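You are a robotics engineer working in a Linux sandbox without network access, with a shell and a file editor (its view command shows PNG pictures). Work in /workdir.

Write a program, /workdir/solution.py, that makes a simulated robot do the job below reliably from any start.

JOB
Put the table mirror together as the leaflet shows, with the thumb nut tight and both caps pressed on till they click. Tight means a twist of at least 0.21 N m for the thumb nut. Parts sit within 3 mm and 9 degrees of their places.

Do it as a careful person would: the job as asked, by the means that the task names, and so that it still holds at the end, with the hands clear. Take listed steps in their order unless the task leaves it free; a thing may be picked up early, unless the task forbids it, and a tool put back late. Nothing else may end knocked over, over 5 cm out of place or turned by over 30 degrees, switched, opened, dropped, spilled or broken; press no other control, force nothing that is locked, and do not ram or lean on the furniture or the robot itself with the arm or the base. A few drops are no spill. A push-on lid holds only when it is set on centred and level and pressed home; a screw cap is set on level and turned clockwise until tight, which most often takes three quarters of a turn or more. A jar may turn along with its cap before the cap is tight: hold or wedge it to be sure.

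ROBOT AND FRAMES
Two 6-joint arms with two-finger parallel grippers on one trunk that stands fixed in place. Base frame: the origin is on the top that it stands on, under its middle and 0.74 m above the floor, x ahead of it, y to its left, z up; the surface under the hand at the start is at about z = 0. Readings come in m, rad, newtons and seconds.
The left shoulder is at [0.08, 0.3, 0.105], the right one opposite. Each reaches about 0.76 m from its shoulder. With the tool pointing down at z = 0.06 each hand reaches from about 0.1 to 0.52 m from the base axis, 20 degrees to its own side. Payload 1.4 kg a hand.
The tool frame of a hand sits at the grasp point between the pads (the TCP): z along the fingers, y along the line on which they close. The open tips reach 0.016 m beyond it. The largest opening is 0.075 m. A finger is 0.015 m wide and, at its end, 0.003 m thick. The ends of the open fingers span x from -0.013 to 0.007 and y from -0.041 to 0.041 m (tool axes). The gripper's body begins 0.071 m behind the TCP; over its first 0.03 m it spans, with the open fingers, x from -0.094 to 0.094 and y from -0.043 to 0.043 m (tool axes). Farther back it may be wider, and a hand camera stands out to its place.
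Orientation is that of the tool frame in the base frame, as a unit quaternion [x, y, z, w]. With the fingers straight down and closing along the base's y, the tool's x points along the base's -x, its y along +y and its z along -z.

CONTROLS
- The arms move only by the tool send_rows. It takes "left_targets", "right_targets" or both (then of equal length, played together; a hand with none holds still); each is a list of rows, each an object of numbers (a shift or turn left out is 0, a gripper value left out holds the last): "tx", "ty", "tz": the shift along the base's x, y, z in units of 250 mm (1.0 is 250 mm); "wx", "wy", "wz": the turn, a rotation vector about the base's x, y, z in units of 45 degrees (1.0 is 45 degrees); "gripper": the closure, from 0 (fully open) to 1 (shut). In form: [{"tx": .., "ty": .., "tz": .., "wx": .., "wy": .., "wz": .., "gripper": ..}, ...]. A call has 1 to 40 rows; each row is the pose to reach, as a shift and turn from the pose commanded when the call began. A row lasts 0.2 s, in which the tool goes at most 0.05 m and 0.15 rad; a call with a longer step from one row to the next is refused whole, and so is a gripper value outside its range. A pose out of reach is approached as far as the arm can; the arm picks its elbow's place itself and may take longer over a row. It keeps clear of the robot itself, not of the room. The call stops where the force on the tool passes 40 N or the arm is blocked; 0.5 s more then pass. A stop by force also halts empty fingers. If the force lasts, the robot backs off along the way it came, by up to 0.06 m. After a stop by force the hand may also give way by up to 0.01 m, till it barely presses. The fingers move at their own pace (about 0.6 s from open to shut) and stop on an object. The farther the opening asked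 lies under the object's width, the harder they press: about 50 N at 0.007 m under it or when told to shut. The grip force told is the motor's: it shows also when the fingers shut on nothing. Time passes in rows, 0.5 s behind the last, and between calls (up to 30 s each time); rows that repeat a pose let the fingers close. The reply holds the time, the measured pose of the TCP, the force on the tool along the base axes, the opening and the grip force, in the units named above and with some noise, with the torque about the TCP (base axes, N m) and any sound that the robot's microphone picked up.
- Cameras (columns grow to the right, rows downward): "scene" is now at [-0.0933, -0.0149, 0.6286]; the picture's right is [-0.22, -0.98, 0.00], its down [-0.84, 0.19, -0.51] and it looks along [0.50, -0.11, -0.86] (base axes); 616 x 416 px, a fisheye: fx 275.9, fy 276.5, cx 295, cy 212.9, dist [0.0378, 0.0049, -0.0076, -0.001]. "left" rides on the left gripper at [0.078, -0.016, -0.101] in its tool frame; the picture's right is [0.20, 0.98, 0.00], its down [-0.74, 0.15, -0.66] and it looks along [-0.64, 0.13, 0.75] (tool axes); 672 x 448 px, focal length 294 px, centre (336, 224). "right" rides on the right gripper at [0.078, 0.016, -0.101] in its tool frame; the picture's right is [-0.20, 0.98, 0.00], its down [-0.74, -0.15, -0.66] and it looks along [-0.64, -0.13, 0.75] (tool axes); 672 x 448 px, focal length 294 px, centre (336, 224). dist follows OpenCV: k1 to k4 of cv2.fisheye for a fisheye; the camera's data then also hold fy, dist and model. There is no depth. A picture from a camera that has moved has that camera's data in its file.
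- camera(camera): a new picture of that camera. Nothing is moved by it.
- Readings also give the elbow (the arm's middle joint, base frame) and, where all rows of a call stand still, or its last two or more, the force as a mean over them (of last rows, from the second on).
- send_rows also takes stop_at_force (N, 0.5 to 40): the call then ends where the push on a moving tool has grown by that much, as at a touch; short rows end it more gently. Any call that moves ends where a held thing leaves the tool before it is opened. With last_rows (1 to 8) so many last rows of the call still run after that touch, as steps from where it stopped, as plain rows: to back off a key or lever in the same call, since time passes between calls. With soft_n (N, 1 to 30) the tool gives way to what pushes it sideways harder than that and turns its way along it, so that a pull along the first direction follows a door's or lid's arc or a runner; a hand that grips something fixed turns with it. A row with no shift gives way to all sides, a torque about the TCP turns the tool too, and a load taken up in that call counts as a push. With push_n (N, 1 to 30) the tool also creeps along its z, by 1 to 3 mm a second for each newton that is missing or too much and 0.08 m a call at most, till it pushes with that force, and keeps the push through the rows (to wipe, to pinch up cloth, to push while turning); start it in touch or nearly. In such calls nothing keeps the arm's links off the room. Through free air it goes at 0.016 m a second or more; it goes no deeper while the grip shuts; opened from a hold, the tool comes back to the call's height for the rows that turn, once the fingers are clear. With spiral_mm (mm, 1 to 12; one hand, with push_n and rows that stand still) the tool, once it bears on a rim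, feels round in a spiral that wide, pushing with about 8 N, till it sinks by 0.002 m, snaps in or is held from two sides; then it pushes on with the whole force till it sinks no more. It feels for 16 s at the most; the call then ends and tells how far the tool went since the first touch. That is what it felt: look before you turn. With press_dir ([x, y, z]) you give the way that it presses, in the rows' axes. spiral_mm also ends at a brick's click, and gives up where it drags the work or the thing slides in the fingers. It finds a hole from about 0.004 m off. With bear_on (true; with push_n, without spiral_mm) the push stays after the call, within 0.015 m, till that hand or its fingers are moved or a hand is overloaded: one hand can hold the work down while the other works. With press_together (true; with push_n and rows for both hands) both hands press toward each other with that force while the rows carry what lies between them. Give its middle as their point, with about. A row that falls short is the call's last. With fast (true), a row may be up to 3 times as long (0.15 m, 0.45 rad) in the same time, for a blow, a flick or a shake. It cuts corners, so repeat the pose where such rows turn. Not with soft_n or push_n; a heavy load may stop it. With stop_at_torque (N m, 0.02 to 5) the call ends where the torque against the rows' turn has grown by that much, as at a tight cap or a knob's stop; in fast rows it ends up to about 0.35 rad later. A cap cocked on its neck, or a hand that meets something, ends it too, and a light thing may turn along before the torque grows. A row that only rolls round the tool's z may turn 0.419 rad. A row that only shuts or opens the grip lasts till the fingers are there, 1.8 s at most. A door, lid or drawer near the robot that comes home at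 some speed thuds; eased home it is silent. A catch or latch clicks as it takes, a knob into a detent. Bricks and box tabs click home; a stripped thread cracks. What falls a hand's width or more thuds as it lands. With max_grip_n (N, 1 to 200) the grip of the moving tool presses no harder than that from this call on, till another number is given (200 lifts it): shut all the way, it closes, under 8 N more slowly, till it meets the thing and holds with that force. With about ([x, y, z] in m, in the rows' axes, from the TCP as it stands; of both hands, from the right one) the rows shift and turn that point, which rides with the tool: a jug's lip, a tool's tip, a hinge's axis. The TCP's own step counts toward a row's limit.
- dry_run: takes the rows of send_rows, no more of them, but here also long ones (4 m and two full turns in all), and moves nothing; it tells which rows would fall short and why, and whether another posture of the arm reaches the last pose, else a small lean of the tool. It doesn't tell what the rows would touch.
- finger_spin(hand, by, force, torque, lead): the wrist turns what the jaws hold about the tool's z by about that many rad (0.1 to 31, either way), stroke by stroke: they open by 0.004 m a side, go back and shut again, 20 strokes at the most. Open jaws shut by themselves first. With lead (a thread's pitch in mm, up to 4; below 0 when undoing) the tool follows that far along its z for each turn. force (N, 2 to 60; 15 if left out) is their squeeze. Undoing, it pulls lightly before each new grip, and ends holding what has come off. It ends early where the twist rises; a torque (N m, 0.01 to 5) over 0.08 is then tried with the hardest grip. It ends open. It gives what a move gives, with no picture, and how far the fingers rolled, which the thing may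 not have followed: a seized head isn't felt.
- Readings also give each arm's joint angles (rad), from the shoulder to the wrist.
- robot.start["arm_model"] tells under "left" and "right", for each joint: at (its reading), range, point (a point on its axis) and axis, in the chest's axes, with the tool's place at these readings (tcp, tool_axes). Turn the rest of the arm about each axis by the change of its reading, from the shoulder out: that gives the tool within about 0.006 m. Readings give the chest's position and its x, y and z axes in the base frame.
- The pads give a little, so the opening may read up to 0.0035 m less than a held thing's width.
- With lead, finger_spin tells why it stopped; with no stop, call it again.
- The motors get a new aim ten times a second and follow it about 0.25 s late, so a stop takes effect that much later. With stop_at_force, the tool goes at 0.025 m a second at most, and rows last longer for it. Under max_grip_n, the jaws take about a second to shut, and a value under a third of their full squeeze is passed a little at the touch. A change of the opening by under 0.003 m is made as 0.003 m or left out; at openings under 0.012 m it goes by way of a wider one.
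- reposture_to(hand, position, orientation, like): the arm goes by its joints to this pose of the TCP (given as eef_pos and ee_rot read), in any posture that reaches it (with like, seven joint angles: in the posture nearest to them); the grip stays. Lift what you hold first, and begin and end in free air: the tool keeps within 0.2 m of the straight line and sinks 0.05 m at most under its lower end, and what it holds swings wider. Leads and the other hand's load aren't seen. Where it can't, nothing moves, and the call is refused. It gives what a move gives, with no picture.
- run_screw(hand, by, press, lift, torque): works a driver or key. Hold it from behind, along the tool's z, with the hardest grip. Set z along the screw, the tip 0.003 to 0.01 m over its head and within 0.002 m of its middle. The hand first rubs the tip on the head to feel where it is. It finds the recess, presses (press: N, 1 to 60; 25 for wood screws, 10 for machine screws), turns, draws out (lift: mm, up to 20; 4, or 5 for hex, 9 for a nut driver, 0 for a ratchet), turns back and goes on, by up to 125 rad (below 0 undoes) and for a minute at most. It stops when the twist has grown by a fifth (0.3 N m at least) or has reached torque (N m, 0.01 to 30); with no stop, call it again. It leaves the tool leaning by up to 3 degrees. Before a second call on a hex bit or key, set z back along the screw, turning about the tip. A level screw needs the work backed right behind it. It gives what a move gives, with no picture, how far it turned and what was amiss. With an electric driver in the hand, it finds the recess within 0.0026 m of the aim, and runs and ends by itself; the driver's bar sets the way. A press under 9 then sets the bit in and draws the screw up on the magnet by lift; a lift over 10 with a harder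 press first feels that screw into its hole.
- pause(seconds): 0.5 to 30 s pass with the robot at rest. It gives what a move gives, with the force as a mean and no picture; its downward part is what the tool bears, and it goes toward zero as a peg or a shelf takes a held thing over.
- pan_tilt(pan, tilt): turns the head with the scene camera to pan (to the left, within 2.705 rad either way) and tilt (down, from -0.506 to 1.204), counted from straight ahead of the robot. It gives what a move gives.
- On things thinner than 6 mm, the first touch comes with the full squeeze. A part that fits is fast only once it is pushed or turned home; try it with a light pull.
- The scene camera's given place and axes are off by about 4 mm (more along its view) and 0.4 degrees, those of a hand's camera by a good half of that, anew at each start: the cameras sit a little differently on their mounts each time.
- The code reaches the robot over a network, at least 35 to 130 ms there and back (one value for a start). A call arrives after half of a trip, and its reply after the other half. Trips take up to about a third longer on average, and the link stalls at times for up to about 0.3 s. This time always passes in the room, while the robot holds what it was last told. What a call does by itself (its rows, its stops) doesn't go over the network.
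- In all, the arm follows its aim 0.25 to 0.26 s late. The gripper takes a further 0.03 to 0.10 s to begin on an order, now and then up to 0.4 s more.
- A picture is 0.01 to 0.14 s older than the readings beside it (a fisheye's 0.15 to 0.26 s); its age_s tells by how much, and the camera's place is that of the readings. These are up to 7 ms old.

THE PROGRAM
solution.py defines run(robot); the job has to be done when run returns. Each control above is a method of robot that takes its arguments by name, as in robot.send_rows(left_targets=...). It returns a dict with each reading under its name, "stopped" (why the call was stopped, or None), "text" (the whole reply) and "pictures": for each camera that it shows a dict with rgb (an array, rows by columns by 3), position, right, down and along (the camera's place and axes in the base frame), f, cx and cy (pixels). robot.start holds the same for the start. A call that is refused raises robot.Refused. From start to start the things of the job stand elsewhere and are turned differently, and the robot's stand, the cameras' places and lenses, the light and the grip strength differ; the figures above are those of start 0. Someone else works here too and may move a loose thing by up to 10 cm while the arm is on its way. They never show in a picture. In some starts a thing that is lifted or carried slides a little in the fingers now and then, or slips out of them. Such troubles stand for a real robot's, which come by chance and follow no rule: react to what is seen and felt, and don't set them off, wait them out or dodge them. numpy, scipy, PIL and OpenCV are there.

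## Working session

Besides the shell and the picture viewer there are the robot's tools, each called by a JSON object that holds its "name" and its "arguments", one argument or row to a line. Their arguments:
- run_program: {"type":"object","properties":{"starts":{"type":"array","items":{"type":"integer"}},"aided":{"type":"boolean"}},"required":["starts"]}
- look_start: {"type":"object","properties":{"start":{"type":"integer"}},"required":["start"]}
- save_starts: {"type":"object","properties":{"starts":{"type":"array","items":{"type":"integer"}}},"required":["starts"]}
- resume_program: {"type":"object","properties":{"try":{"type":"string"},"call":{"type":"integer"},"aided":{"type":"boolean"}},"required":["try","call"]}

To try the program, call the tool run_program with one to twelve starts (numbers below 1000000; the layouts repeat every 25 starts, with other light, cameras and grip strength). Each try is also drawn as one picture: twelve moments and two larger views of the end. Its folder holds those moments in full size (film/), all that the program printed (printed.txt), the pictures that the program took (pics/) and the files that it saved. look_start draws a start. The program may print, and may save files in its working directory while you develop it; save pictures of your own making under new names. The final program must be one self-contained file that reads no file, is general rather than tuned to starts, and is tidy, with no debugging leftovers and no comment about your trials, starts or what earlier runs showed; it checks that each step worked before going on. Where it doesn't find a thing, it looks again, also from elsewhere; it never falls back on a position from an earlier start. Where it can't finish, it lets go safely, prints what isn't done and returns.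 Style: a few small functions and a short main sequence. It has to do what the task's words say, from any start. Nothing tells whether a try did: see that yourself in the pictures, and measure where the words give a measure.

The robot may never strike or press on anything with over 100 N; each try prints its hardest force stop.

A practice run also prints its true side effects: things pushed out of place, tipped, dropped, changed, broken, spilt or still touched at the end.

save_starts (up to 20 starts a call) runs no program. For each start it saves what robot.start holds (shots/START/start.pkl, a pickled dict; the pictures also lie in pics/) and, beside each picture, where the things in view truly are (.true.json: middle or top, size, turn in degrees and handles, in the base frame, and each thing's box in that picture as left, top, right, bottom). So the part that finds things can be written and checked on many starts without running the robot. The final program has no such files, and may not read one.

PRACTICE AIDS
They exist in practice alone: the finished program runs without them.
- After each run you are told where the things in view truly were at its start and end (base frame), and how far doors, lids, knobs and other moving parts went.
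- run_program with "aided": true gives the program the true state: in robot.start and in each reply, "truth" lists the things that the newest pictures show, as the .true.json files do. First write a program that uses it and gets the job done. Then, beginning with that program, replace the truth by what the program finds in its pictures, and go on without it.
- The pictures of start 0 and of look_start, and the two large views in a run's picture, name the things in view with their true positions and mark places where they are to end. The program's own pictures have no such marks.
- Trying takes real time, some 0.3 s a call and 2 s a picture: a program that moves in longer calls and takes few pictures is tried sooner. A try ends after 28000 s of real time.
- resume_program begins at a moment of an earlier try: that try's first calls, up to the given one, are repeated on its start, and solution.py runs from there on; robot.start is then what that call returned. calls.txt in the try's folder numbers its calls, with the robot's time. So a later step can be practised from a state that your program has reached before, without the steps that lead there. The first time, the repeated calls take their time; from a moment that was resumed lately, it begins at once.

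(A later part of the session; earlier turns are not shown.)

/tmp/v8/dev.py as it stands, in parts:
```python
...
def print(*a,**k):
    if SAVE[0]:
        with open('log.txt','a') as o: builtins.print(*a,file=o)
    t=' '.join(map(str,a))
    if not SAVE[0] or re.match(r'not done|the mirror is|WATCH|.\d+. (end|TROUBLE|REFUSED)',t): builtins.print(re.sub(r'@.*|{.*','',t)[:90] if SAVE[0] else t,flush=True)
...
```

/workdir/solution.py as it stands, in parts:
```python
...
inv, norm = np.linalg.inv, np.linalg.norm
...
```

{"name": "run_program", "arguments": {
  "starts": [450,451,452,453,454,455,456,457,458,459,460,461],
  "aided": false
}}

```text
start 450: the program ran to its end; ended at 865 s after 457 calls; force stops 0; side effects: none; picture: runs/044_start450/film.png
truly, at the start (base frame, m): mirror foot middle [0.185, -0.196, 0.044], turned -16.0 degrees; cream column middle [0.365, -0.129, 0.025], turned -31.0 degrees; crossbar middle [0.136, 0.051, 0.016], turned -50.0 degrees; forked post middle [0.243, 0.035, 0.059], turned -45.0 degrees; forked post middle [0.289, -0.012, 0.059], turned -45.0 degrees; round mirror middle [0.591, -0.314, 0.08], turned -45.0 degrees; thumb nut middle [0.469, -0.347, 0.008], turned -103.0 degrees; post cap middle [0.487, -0.452, 0.009], turned -33.0 degrees; post cap middle [0.393, -0.305, 0.009], turned -77.0 degrees; leaflet middle [0.563, 0.046, 0.133], turned -47.0 degrees
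truly, at the end (base frame, m): mirror foot middle [0.22, -0.104, 0.044], turned -104.0 degrees; cream column middle [0.22, -0.104, 0.041], turned 55.0 degrees; crossbar middle [0.22, -0.104, 0.082], turned -104.0 degrees; forked post middle [0.24, -0.027, 0.127], turned -104.0 degrees; forked post middle [0.2, -0.181, 0.127], turned -104.0 degrees; round mirror middle [0.22, -0.104, 0.162], turned 76.0 degrees; thumb nut middle [0.22, -0.104, 0.083], turned -83.0 degrees; post cap middle [0.24, -0.027, 0.179], turned 165.0 degrees; post cap middle [0.2, -0.181, 0.179], turned -15.0 degrees; leaflet middle [0.563, 0.046, 0.133], turned -47.0 degrees
done: foot
done: column
done: crossbar
done: nut
done: post 1
done: post 2
done: mirror
done: cap 1
setback: the left arm was stopped
done: cap 2
the mirror is assembled

start 451: the program ran to its end; ended at 896 s after 429 calls; force stops 0; side effects: none; picture: runs/044_start451/film.png
truly, at the start (base frame, m): mirror foot middle [0.294, -0.17, 0.044], turned -162.0 degrees; cream column middle [0.106, 0.026, 0.025], turned 3.0 degrees; crossbar middle [0.342, 0.057, 0.016], turned -43.0 degrees; forked post middle [0.172, 0.105, 0.059], turned -45.0 degrees; forked post middle [0.218, 0.059, 0.059], turned -45.0 degrees; round mirror middle [0.52, -0.243, 0.08], turned -45.0 degrees; thumb nut middle [0.236, -0.054, 0.008], turned 114.0 degrees; post cap middle [0.126, -0.183, 0.009], turned 119.0 degrees; post cap middle [0.466, -0.1, 0.009], turned -129.0 degrees; leaflet middle [0.561, 0.031, 0.133], turned -46.0 degrees
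truly, at the end (base frame, m): mirror foot middle [0.296, -0.104, 0.044], turned 69.0 degrees; cream column middle [0.296, -0.104, 0.041], turned -96.0 degrees; crossbar middle [0.296, -0.104, 0.082], turned -111.0 degrees; forked post middle [0.268, -0.178, 0.127], turned -111.0 degrees; forked post middle [0.325, -0.029, 0.127], turned 69.0 degrees; round mirror middle [0.296, -0.103, 0.162], turned 69.0 degrees; thumb nut middle [0.296, -0.104, 0.083], turned -147.0 degrees; post cap middle [0.325, -0.029, 0.179], turned 160.0 degrees; post cap middle [0.268, -0.178, 0.179], turned -111.0 degrees; leaflet middle [0.561, 0.031, 0.133], turned -46.0 degrees
done: foot
done: column
done: crossbar
done: nut
done: post 1
done: post 2
done: mirror
done: cap 1
done: cap 2
the mirror is assembled

start 452: the program ran to its end; ended at 905 s after 445 calls; force stops 0; side effects: none; picture: runs/044_start452/film.png
truly, at the start (base frame, m): mirror foot middle [0.428, -0.299, 0.044], turned -106.0 degrees; cream column middle [0.24, -0.042, 0.025], turned 159.0 degrees; crossbar middle [0.221, 0.217, 0.016], turned 149.0 degrees; forked post middle [0.243, 0.105, 0.059], turned -45.0 degrees; forked post middle [0.289, 0.059, 0.059], turned -45.0 degrees; round mirror middle [0.591, -0.243, 0.08], turned -45.0 degrees; thumb nut middle [0.335, -0.178, 0.008], turned -111.0 degrees; post cap middle [0.371, -0.069, 0.009], turned -74.0 degrees; post cap middle [0.542, -0.1, 0.009], turned 49.0 degrees; leaflet middle [0.58, 0.092, 0.133], turned -42.0 degrees
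truly, at the end (base frame, m): mirror foot middle [0.126, 0.022, 0.044], turned 119.0 degrees; cream column middle [0.125, 0.022, 0.041], turned -162.0 degrees; crossbar middle [0.126, 0.022, 0.082], turned 112.0 degrees; forked post middle [0.156, -0.052, 0.127], turned -68.0 degrees; forked post middle [0.095, 0.096, 0.127], turned -68.0 degrees; round mirror middle [0.126, 0.022, 0.162], turned 112.0 degrees; thumb nut middle [0.126, 0.022, 0.083], turned -98.0 degrees; post cap middle [0.095, 0.096, 0.179], turned -68.0 degrees; post cap middle [0.156, -0.052, 0.179], turned 113.0 degrees
done: foot
done: column
done: crossbar
setback: the left arm was stopped
done: nut
done: post 1
done: post 2
done: mirror
done: cap 1
done: cap 2
the mirror is assembled

start 453: the program ran to its end; ended at 842 s after 437 calls; force stops 0; side effects: none; picture: runs/044_start453/film.png
truly, at the start (base frame, m): mirror foot middle [0.345, -0.085, 0.044], turned 178.0 degrees; cream column middle [0.247, -0.16, 0.025], turned 121.0 degrees; crossbar middle [0.082, -0.091, 0.016], turned -117.0 degrees; forked post middle [0.172, 0.105, 0.059], turned -45.0 degrees; forked post middle [0.218, 0.059, 0.059], turned -45.0 degrees; round mirror middle [0.52, -0.243, 0.08], turned -45.0 degrees; thumb nut middle [0.52, -0.142, 0.008], turned -158.0 degrees; post cap middle [0.266, -0.218, 0.009], turned 152.0 degrees; post cap middle [0.307, -0.262, 0.009], turned 76.0 degrees; leaflet middle [0.573, 0.022, 0.133], turned -51.0 degrees
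truly, at the end (base frame, m): mirror foot middle [0.193, -0.081, 0.044], turned 75.0 degrees; cream column middle [0.193, -0.082, 0.041], turned 172.0 degrees; crossbar middle [0.193, -0.082, 0.082], turned -105.0 degrees; forked post middle [0.214, -0.005, 0.127], turned -106.0 degrees; forked post middle [0.172, -0.159, 0.127], turned -105.0 degrees; round mirror middle [0.193, -0.082, 0.162], turned 75.0 degrees; thumb nut middle [0.193, -0.081, 0.083], turned -169.0 degrees; post cap middle [0.214, -0.005, 0.179], turned 164.0 degrees; post cap middle [0.172, -0.159, 0.179], turned 165.0 degrees
done: foot
done: column
done: crossbar
done: nut
done: post 1
done: post 2
done: mirror
done: cap 1
done: cap 2
the mirror is assembled

start 454: the program ran to its end; ended at 837 s after 425 calls; force stops 0; side effects: none; picture: runs/044_start454/film.png
truly, at the start (base frame, m): mirror foot middle [0.234, -0.112, 0.044], turned 78.0 degrees; cream column middle [0.345, -0.104, 0.025], turned 134.0 degrees; crossbar middle [0.207, 0.216, 0.016], turned -30.0 degrees; forked post middle [0.396, 0.253, 0.059], turned -90.0 degrees; forked post middle [0.396, 0.187, 0.059], turned -90.0 degrees; round mirror middle [0.396, -0.24, 0.08], turned -90.0 degrees; thumb nut middle [0.336, -0.35, 0.008], turned -13.0 degrees; post cap middle [0.23, 0.0, 0.009], turned -173.0 degrees; post cap middle [0.405, 0.114, 0.009], turned -20.0 degrees; leaflet middle [0.611, -0.103, 0.133], turned -84.0 degrees
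truly, at the end (base frame, m): mirror foot middle [0.148, 0.021, 0.044], turned 55.0 degrees; cream column middle [0.148, 0.02, 0.041], turned 154.0 degrees; crossbar middle [0.148, 0.021, 0.082], turned -126.0 degrees; forked post middle [0.101, -0.044, 0.127], turned -126.0 degrees; forked post middle [0.195, 0.085, 0.127], turned -126.0 degrees; round mirror middle [0.148, 0.021, 0.162], turned -126.0 degrees; thumb nut middle [0.148, 0.021, 0.083], turned -15.0 degrees; post cap middle [0.102, -0.044, 0.179], turned 145.0 degrees; post cap middle [0.195, 0.085, 0.179], turned -37.0 degrees; leaflet middle [0.611, -0.103, 0.133], turned -84.0 degrees
done: foot
done: column
setback: the crossbar is not where it should be
setback: the left hand is blocked
done: crossbar
done: nut
done: post 1
done: post 2
done: mirror
done: cap 1
done: cap 2
the mirror is assembled

start 455: the program ran to its end; ended at 835 s after 437 calls; force stops 0; side effects: none; picture: runs/044_start455/film.png
truly, at the start (base frame, m): mirror foot middle [0.315, 0.068, 0.044], turned 157.0 degrees; cream column middle [0.457, 0.033, 0.025], turned 91.0 degrees; crossbar middle [0.21, 0.377, 0.016], turned 160.0 degrees; forked post middle [0.391, 0.253, 0.059], turned -90.0 degrees; forked post middle [0.396, 0.187, 0.059], turned -90.0 degrees; round mirror middle [0.396, -0.24, 0.08], turned -90.0 degrees; thumb nut middle [0.348, -0.072, 0.008], turned 11.0 degrees; post cap middle [0.323, -0.126, 0.009], turned -134.0 degrees; post cap middle [0.194, 0.116, 0.009], turned -33.0 degrees; leaflet middle [0.636, 0.029, 0.133], turned -92.0 degrees
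truly, at the end (base frame, m): mirror foot middle [0.133, 0.018, 0.044], turned 86.0 degrees; cream column middle [0.133, 0.018, 0.041], turned 39.0 degrees; crossbar middle [0.133, 0.018, 0.082], turned 86.0 degrees; forked post middle [0.127, -0.062, 0.127], turned -94.0 degrees; forked post middle [0.139, 0.098, 0.127], turned -94.0 degrees; round mirror middle [0.133, 0.018, 0.162], turned -94.0 degrees; thumb nut middle [0.133, 0.018, 0.083], turned -11.0 degrees; post cap middle [0.127, -0.061, 0.179], turned -94.0 degrees; post cap middle [0.139, 0.098, 0.179], turned -5.0 degrees
done: foot
done: column
done: crossbar
done: nut
done: post 1
done: post 2
setback: no free way to the mirror
done: mirror
done: cap 1
done: cap 2
the mirror is assembled

start 456: the program ran to its end; ended at 907 s after 467 calls; force stops 0; side effects: none; picture: runs/044_start456/film.png
truly, at the start (base frame, m): mirror foot middle [0.359, -0.219, 0.044], turned 103.0 degrees; cream column middle [0.124, 0.075, 0.025], turned -166.0 degrees; crossbar middle [0.365, -0.007, 0.016], turned 47.0 degrees; forked post middle [0.243, 0.105, 0.059], turned -45.0 degrees; forked post middle [0.289, 0.059, 0.059], turned -45.0 degrees; round mirror middle [0.591, -0.243, 0.08], turned -45.0 degrees; thumb nut middle [0.156, -0.117, 0.008], turned -104.0 degrees; post cap middle [0.503, -0.135, 0.009], turned -48.0 degrees; leaflet middle [0.632, 0.044, 0.133], turned -49.0 degrees
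truly, at the end (base frame, m): mirror foot middle [0.15, -0.02, 0.044], turned -131.0 degrees; cream column middle [0.149, -0.02, 0.041], turned 177.0 degrees; crossbar middle [0.149, -0.02, 0.082], turned 49.0 degrees; forked post middle [0.097, -0.08, 0.127], turned -131.0 degrees; forked post middle [0.202, 0.04, 0.127], turned 49.0 degrees; round mirror middle [0.149, -0.02, 0.162], turned 49.0 degrees; thumb nut middle [0.15, -0.02, 0.083], turned 87.0 degrees; post cap middle [0.202, 0.04, 0.179], turned -131.0 degrees; post cap middle [0.097, -0.08, 0.179], turned 49.0 degrees
done: foot
done: column
done: crossbar
done: nut
done: post 1
done: post 2
done: mirror
setback: the cap 1 does not go into its place
done: cap 1
done: cap 2
the mirror is assembled

start 457: the program ran to its end; ended at 945 s after 457 calls; force stops 0; side effects: none; picture: runs/044_start457/film.png
truly, at the start (base frame, m): mirror foot middle [0.398, -0.094, 0.044], turned 121.0 degrees; cream column middle [0.263, -0.176, 0.025], turned -90.0 degrees; crossbar middle [0.259, 0.267, 0.016], turned -93.0 degrees; forked post middle [0.396, 0.153, 0.059], turned -90.0 degrees; forked post middle [0.396, 0.087, 0.059], turned -90.0 degrees; round mirror middle [0.396, -0.34, 0.08], turned -90.0 degrees; thumb nut middle [0.269, -0.363, 0.008], turned -44.0 degrees; post cap middle [0.249, -0.007, 0.009], turned -54.0 degrees; leaflet middle [0.609, -0.101, 0.133], turned -88.0 degrees
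truly, at the end (base frame, m): mirror foot middle [0.138, -0.019, 0.044], turned -90.0 degrees; cream column middle [0.138, -0.019, 0.041], turned -57.0 degrees; crossbar middle [0.138, -0.019, 0.082], turned -90.0 degrees; forked post middle [0.138, 0.061, 0.127], turned -90.0 degrees; forked post middle [0.137, -0.099, 0.127], turned -90.0 degrees; round mirror middle [0.137, -0.019, 0.162], turned 90.0 degrees; thumb nut middle [0.138, -0.019, 0.083], turned -63.0 degrees; post cap middle [0.137, -0.099, 0.179], turned 0.0 degrees; post cap middle [0.138, 0.06, 0.179], turned 0.0 degrees; leaflet middle [0.609, -0.101, 0.133], turned -88.0 degrees
done: foot
done: column
done: crossbar
done: nut
done: post 1
done: post 2
done: mirror
done: cap 1
done: cap 2
the mirror is assembled

start 458: the program ran to its end; ended at 764 s after 392 calls; force stops 0; side effects: none; picture: runs/044_start458/film.png
truly, at the start (base frame, m): mirror foot middle [0.338, -0.06, 0.044], turned -169.0 degrees; cream column middle [0.23, -0.288, 0.025], turned -72.0 degrees; crossbar middle [0.164, 0.098, 0.016], turned -100.0 degrees; forked post middle [0.396, 0.153, 0.059], turned -90.0 degrees; forked post middle [0.396, 0.087, 0.059], turned -90.0 degrees; round mirror middle [0.396, -0.34, 0.08], turned -90.0 degrees; thumb nut middle [0.296, -0.324, 0.008], turned 47.0 degrees; post cap middle [0.462, -0.029, 0.009], turned -143.0 degrees; post cap middle [0.319, -0.225, 0.009], turned -97.0 degrees; leaflet middle [0.623, -0.089, 0.133], turned -88.0 degrees
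truly, at the end (base frame, m): mirror foot middle [0.221, -0.041, 0.044], turned -109.0 degrees; cream column middle [0.221, -0.041, 0.041], turned -96.0 degrees; crossbar middle [0.221, -0.041, 0.082], turned -110.0 degrees; forked post middle [0.248, 0.034, 0.127], turned -110.0 degrees; forked post middle [0.194, -0.117, 0.127], turned -110.0 degrees; round mirror middle [0.221, -0.041, 0.162], turned 70.0 degrees; thumb nut middle [0.221, -0.041, 0.083], turned 94.0 degrees; post cap middle [0.248, 0.034, 0.179], turned 160.0 degrees; post cap middle [0.194, -0.117, 0.179], turned -19.0 degrees
done: foot
done: column
done: crossbar
done: nut
done: post 1
done: post 2
done: mirror
done: cap 1
done: cap 2
the mirror is assembled

start 459: the program ran to its end; ended at 1609 s after 638 calls; force stops 0; side effects: none; picture: runs/044_start459/film.png
truly, at the start (base frame, m): mirror foot middle [0.249, -0.12, 0.044], turned 123.0 degrees; cream column middle [0.105, 0.017, 0.025], turned -8.0 degrees; crossbar middle [0.296, 0.386, 0.016], turned 28.0 degrees; forked post middle [0.396, 0.253, 0.059], turned -90.0 degrees; forked post middle [0.396, 0.187, 0.059], turned -90.0 degrees; round mirror middle [0.396, -0.24, 0.08], turned -90.0 degrees; thumb nut middle [0.348, 0.005, 0.008], turned 11.0 degrees; post cap middle [0.232, -0.307, 0.009], turned 48.0 degrees; leaflet middle [0.61, 0.018, 0.133], turned -92.0 degrees
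truly, at the end (base frame, m): mirror foot middle [0.195, 0.064, 0.044], turned -95.0 degrees; cream column middle [0.195, 0.064, 0.041], turned 49.0 degrees; crossbar middle [0.195, 0.064, 0.082], turned -95.0 degrees; forked post middle [0.203, 0.144, 0.127], turned -95.0 degrees; forked post middle [0.188, -0.016, 0.127], turned -95.0 degrees; round mirror middle [0.195, 0.063, 0.162], turned -96.0 degrees; thumb nut middle [0.195, 0.064, 0.083], turned 144.0 degrees; post cap middle [0.203, -0.023, 0.012], turned 159.0 degrees; post cap middle [0.514, -0.254, 0.009], turned 57.0 degrees
done: foot
done: column
done: crossbar
done: nut
done: post 1
done: post 2
done: mirror
setback: the cap 1 has slipped out of the fingers
setback: the cap 1 lies on another side
setback: the cap 1 has slipped out of the fingers
setback: not found: cap 1
setback: not found: cap 1
setback: not found: cap 1
setback: the cap 1 is out of reach
setback: the cap 1 is out of reach
setback: the cap 1 is out of reach
setback: the cap 1 is out of reach
setback: the cap 1 is out of reach
setback: the cap 1 is out of reach
not done: cap 1, cap 2

start 460: the program ran to its end; ended at 943 s after 483 calls; force stops 0; side effects: none; picture: runs/044_start460/film.png
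truly, at the start (base frame, m): mirror foot middle [0.31, -0.086, 0.044], turned -35.0 degrees; cream column middle [0.192, 0.212, 0.025], turned 80.0 degrees; crossbar middle [0.236, 0.303, 0.016], turned 179.0 degrees; forked post middle [0.346, 0.203, 0.059], turned -90.0 degrees; forked post middle [0.346, 0.137, 0.059], turned -90.0 degrees; round mirror middle [0.346, -0.29, 0.08], turned -90.0 degrees; thumb nut middle [0.491, -0.293, 0.008], turned 65.0 degrees; post cap middle [0.223, -0.325, 0.009], turned 114.0 degrees; post cap middle [0.178, 0.037, 0.009], turned -120.0 degrees; leaflet middle [0.542, -0.026, 0.133], turned -88.0 degrees
truly, at the end (base frame, m): mirror foot middle [0.217, -0.039, 0.044], turned 61.0 degrees; cream column middle [0.218, -0.039, 0.041], turned -45.0 degrees; crossbar middle [0.217, -0.039, 0.082], turned -119.0 degrees; forked post middle [0.179, -0.109, 0.127], turned -119.0 degrees; forked post middle [0.256, 0.031, 0.127], turned -119.0 degrees; round mirror middle [0.217, -0.039, 0.162], turned -119.0 degrees; thumb nut middle [0.217, -0.039, 0.083], turned -77.0 degrees; post cap middle [0.179, -0.109, 0.179], turned -119.0 degrees; post cap middle [0.256, 0.031, 0.179], turned 151.0 degrees; leaflet middle [0.542, -0.026, 0.133], turned -88.0 degrees
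done: foot
done: column
done: crossbar
done: nut
done: post 1
done: post 2
setback: the mirror does not go into its place
done: mirror
done: cap 1
done: cap 2
the mirror is assembled

start 461: the program ran to its end; ended at 793 s after 413 calls; force stops 0; side effects: none; picture: runs/044_start461/film.png
truly, at the start (base frame, m): mirror foot middle [0.285, 0.089, 0.044], turned -1.0 degrees; cream column middle [0.43, 0.354, 0.025], turned -113.0 degrees; crossbar middle [0.142, 0.237, 0.016], turned -94.0 degrees; forked post middle [0.391, 0.253, 0.059], turned -90.0 degrees; forked post middle [0.396, 0.187, 0.059], turned -90.0 degrees; round mirror middle [0.396, -0.24, 0.08], turned -90.0 degrees; thumb nut middle [0.37, -0.043, 0.008], turned 14.0 degrees; post cap middle [0.44, 0.068, 0.009], turned 123.0 degrees; post cap middle [0.333, -0.207, 0.009], turned -22.0 degrees; leaflet middle [0.59, 0.02, 0.133], turned -93.0 degrees
truly, at the end (base frame, m): mirror foot middle [0.141, 0.022, 0.044], turned -95.0 degrees; cream column middle [0.141, 0.021, 0.041], turned 154.0 degrees; crossbar middle [0.141, 0.022, 0.082], turned -95.0 degrees; forked post middle [0.149, 0.102, 0.127], turned -95.0 degrees; forked post middle [0.134, -0.058, 0.127], turned -95.0 degrees; round mirror middle [0.142, 0.022, 0.162], turned -95.0 degrees; thumb nut middle [0.141, 0.022, 0.083], turned -22.0 degrees; post cap middle [0.149, 0.102, 0.179], turned 84.0 degrees; post cap middle [0.134, -0.058, 0.179], turned -5.0 degrees
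done: foot
done: column
done: crossbar
done: nut
done: post 1
done: post 2
done: mirror
done: cap 1
done: cap 2
the mirror is assembled
```

View /workdir/runs/044_start459/film.png

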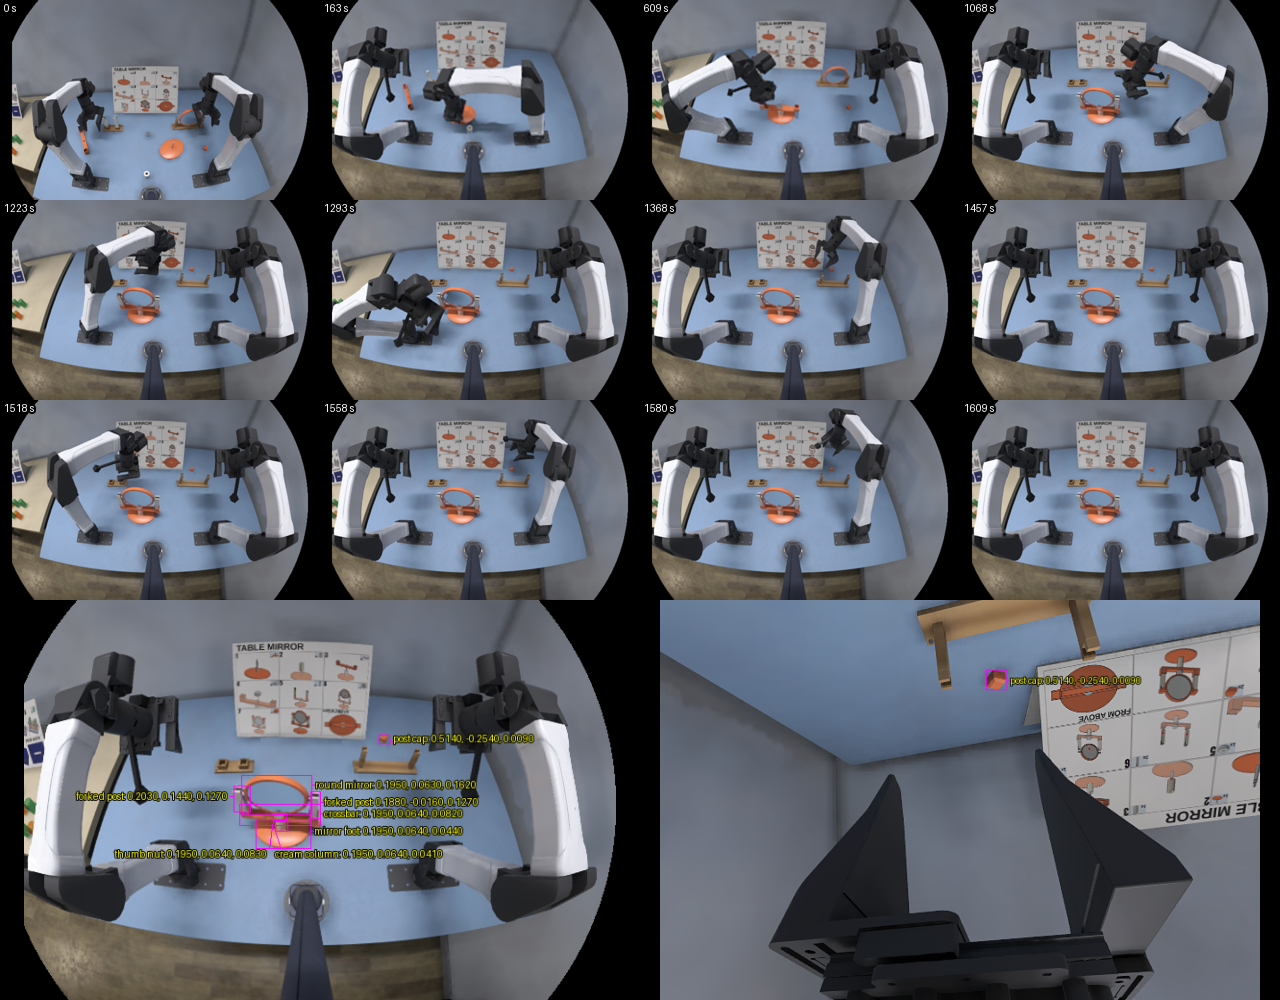

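View /workdir/runs/044_start452/film.png

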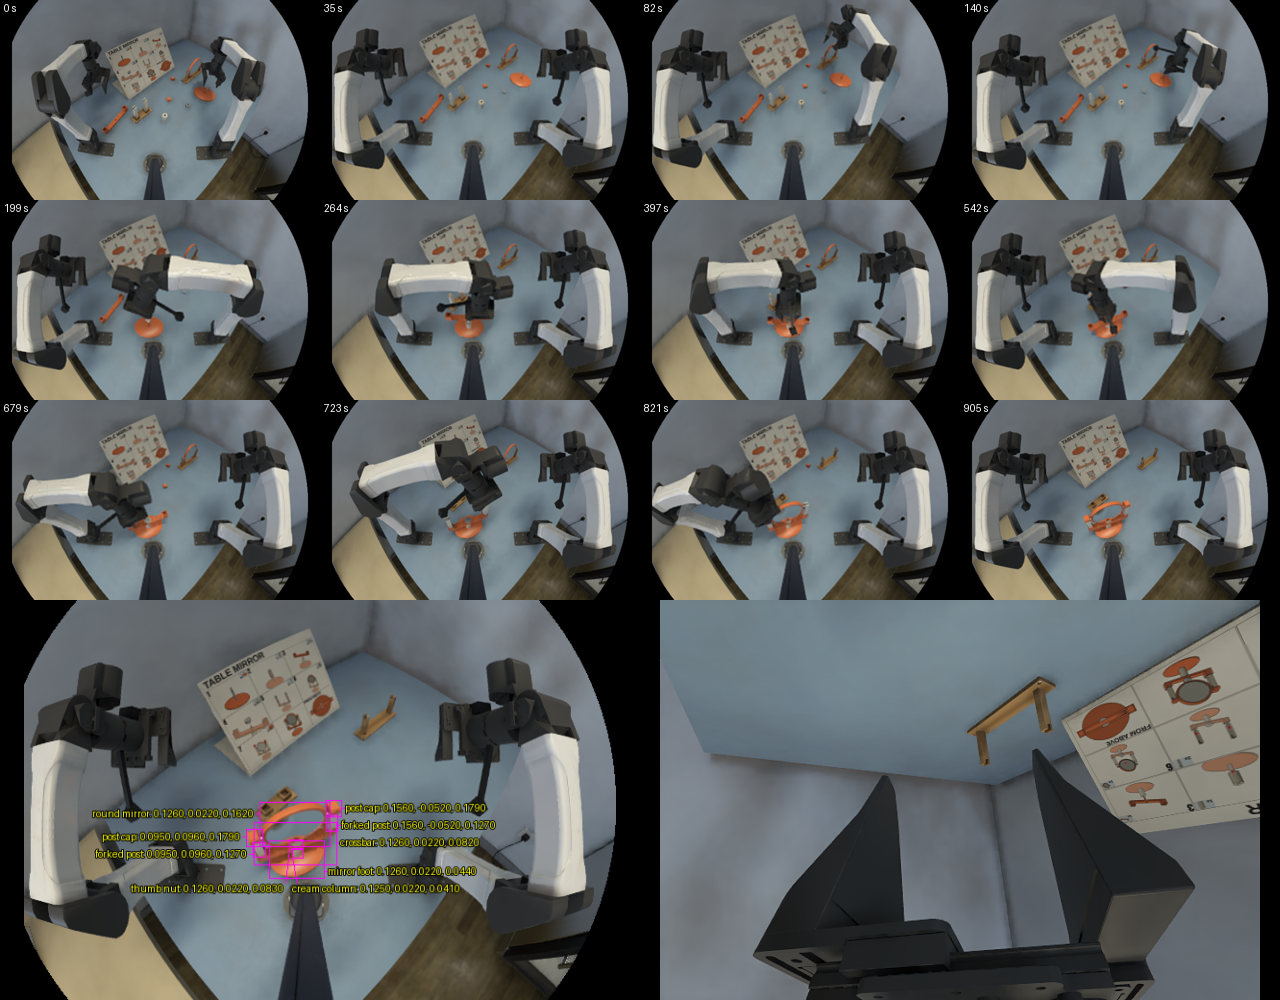

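```bash
cd /workdir && cmp solution.py final_v10.py && cmp solution.py runs/044_start461/solution.py && echo same && ls runs/044_start452 && python - <<'EOF'
import numpy as np
# foot, column, crossbar, post, post, mirror, nut, cap, cap: x, y, z, yaw (true end poses as reported)
R={450:"220 -104 44 -104|220 -104 41 55|220 -104 82 -104|240 -27 127 -104|200 -181 127 -104|220 -104 162 76|220 -104 83 -83|240 -27 179 165|200 -181 179 -15",
451:"296 -104 44 69|296 -104 41 -96|296 -104 82 -111|268 -178 127 -111|325 -29 127 69|296 -103 162 69|296 -104 83 -147|325 -29 179 160|268 -178 179 -111",
452:"126 22 44 119|125 22 41 -162|126 22 82 112|156 -52 127 -68|95 96 127 -68|126 22 162 112|126 22 83 -98|95 96 179 -68|156 -52 179 113",
453:"193 -81 44 75|193 -82 41 172|193 -82 82 -105|214 -5 127 -106|172 -159 127 -105|193 -82 162 75|193 -81 83 -169|214 -5 179 164|172 -159 179 165",
454:"148 21 44 55|148 20 41 154|148 21 82 -126|101 -44 127 -126|195 85 127 -126|148 21 162 -126|148 21 83 -15|102 -44 179 145|195 85 179 -37",
455:"133 18 44 86|133 18 41 39|133 18 82 86|127 -62 127 -94|139 98 127 -94|133 18 162 -94|133 18 83 -11|127 -61 179 -94|139 98 179 -5",
456:"150 -20 44 -131|149 -20 41 177|149 -20 82 49|97 -80 127 -131|202 40 127 49|149 -20 162 49|150 -20 83 87|202 40 179 -131|97 -80 179 49",
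457:"138 -19 44 -90|138 -19 41 -57|138 -19 82 -90|138 61 127 -90|137 -99 127 -90|137 -19 162 90|138 -19 83 -63|137 -99 179 0|138 60 179 0",
458:"221 -41 44 -109|221 -41 41 -96|221 -41 82 -110|248 34 127 -110|194 -117 127 -110|221 -41 162 70|221 -41 83 94|248 34 179 160|194 -117 179 -19",
460:"217 -39 44 61|218 -39 41 -45|217 -39 82 -119|179 -109 127 -119|256 31 127 -119|217 -39 162 -119|217 -39 83 -77|179 -109 179 -119|256 31 179 151",
461:"141 22 44 -95|141 21 41 154|141 22 82 -95|149 102 127 -95|134 -58 127 -95|142 22 162 -95|141 22 83 -22|149 102 179 84|134 -58 179 -5"}
w=lambda a,p:abs((a+p/2)%p-p/2)
for s,t in R.items():
    f,co,cr,p1,p2,m,n,c1,c2=P=np.array([x.split() for x in t.split('|')],float)
    u=80*np.array([np.cos(np.radians(cr[3])),np.sin(np.radians(cr[3]))]); ends=cr[:2]+np.array([u,-u])
    d=[np.hypot(*(x-f)[:2]) for x in(co,cr,m,n)]+[np.linalg.norm(ends-x[:2],axis=1).min() for x in(p1,p2,c1,c2)]
    print(s,'worst mm %.1f'%max(d),'bar/foot %.0f'%w(cr[3]-f[3],180),'others deg %.0f'%max([w(x[3]-cr[3],180) for x in(p1,p2,m)]+[w(x[3]-cr[3],90) for x in(c1,c2)]),P[1:,2].astype(int))
EOF
```

```text
same
calls.txt
film
film.png
pics
printed.txt
solution.py
450 worst mm 0.9 bar/foot 0 others deg 1 [ 41  82 127 127 162  83 179 179]
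451 worst mm 1.0 bar/foot 0 others deg 1 [ 41  82 127 127 162  83 179 179]
452 worst mm 1.0 bar/foot 7 others deg 1 [ 41  82 127 127 162  83 179 179]
453 worst mm 1.0 bar/foot 0 others deg 1 [ 41  82 127 127 162  83 179 179]
454 worst mm 1.1 bar/foot 1 others deg 1 [ 41  82 127 127 162  83 179 179]
455 worst mm 0.9 bar/foot 0 others deg 1 [ 41  82 127 127 162  83 179 179]
456 worst mm 1.0 bar/foot 0 others deg 0 [ 41  82 127 127 162  83 179 179]
457 worst mm 1.0 bar/foot 0 others deg 0 [ 41  82 127 127 162  83 179 179]
458 worst mm 0.9 bar/foot 1 others deg 1 [ 41  82 127 127 162  83 179 179]
460 worst mm 1.0 bar/foot 0 others deg 0 [ 41  82 127 127 162  83 179 179]
461 worst mm 1.1 bar/foot 0 others deg 1 [ 41  82 127 127 162  83 179 179]
```

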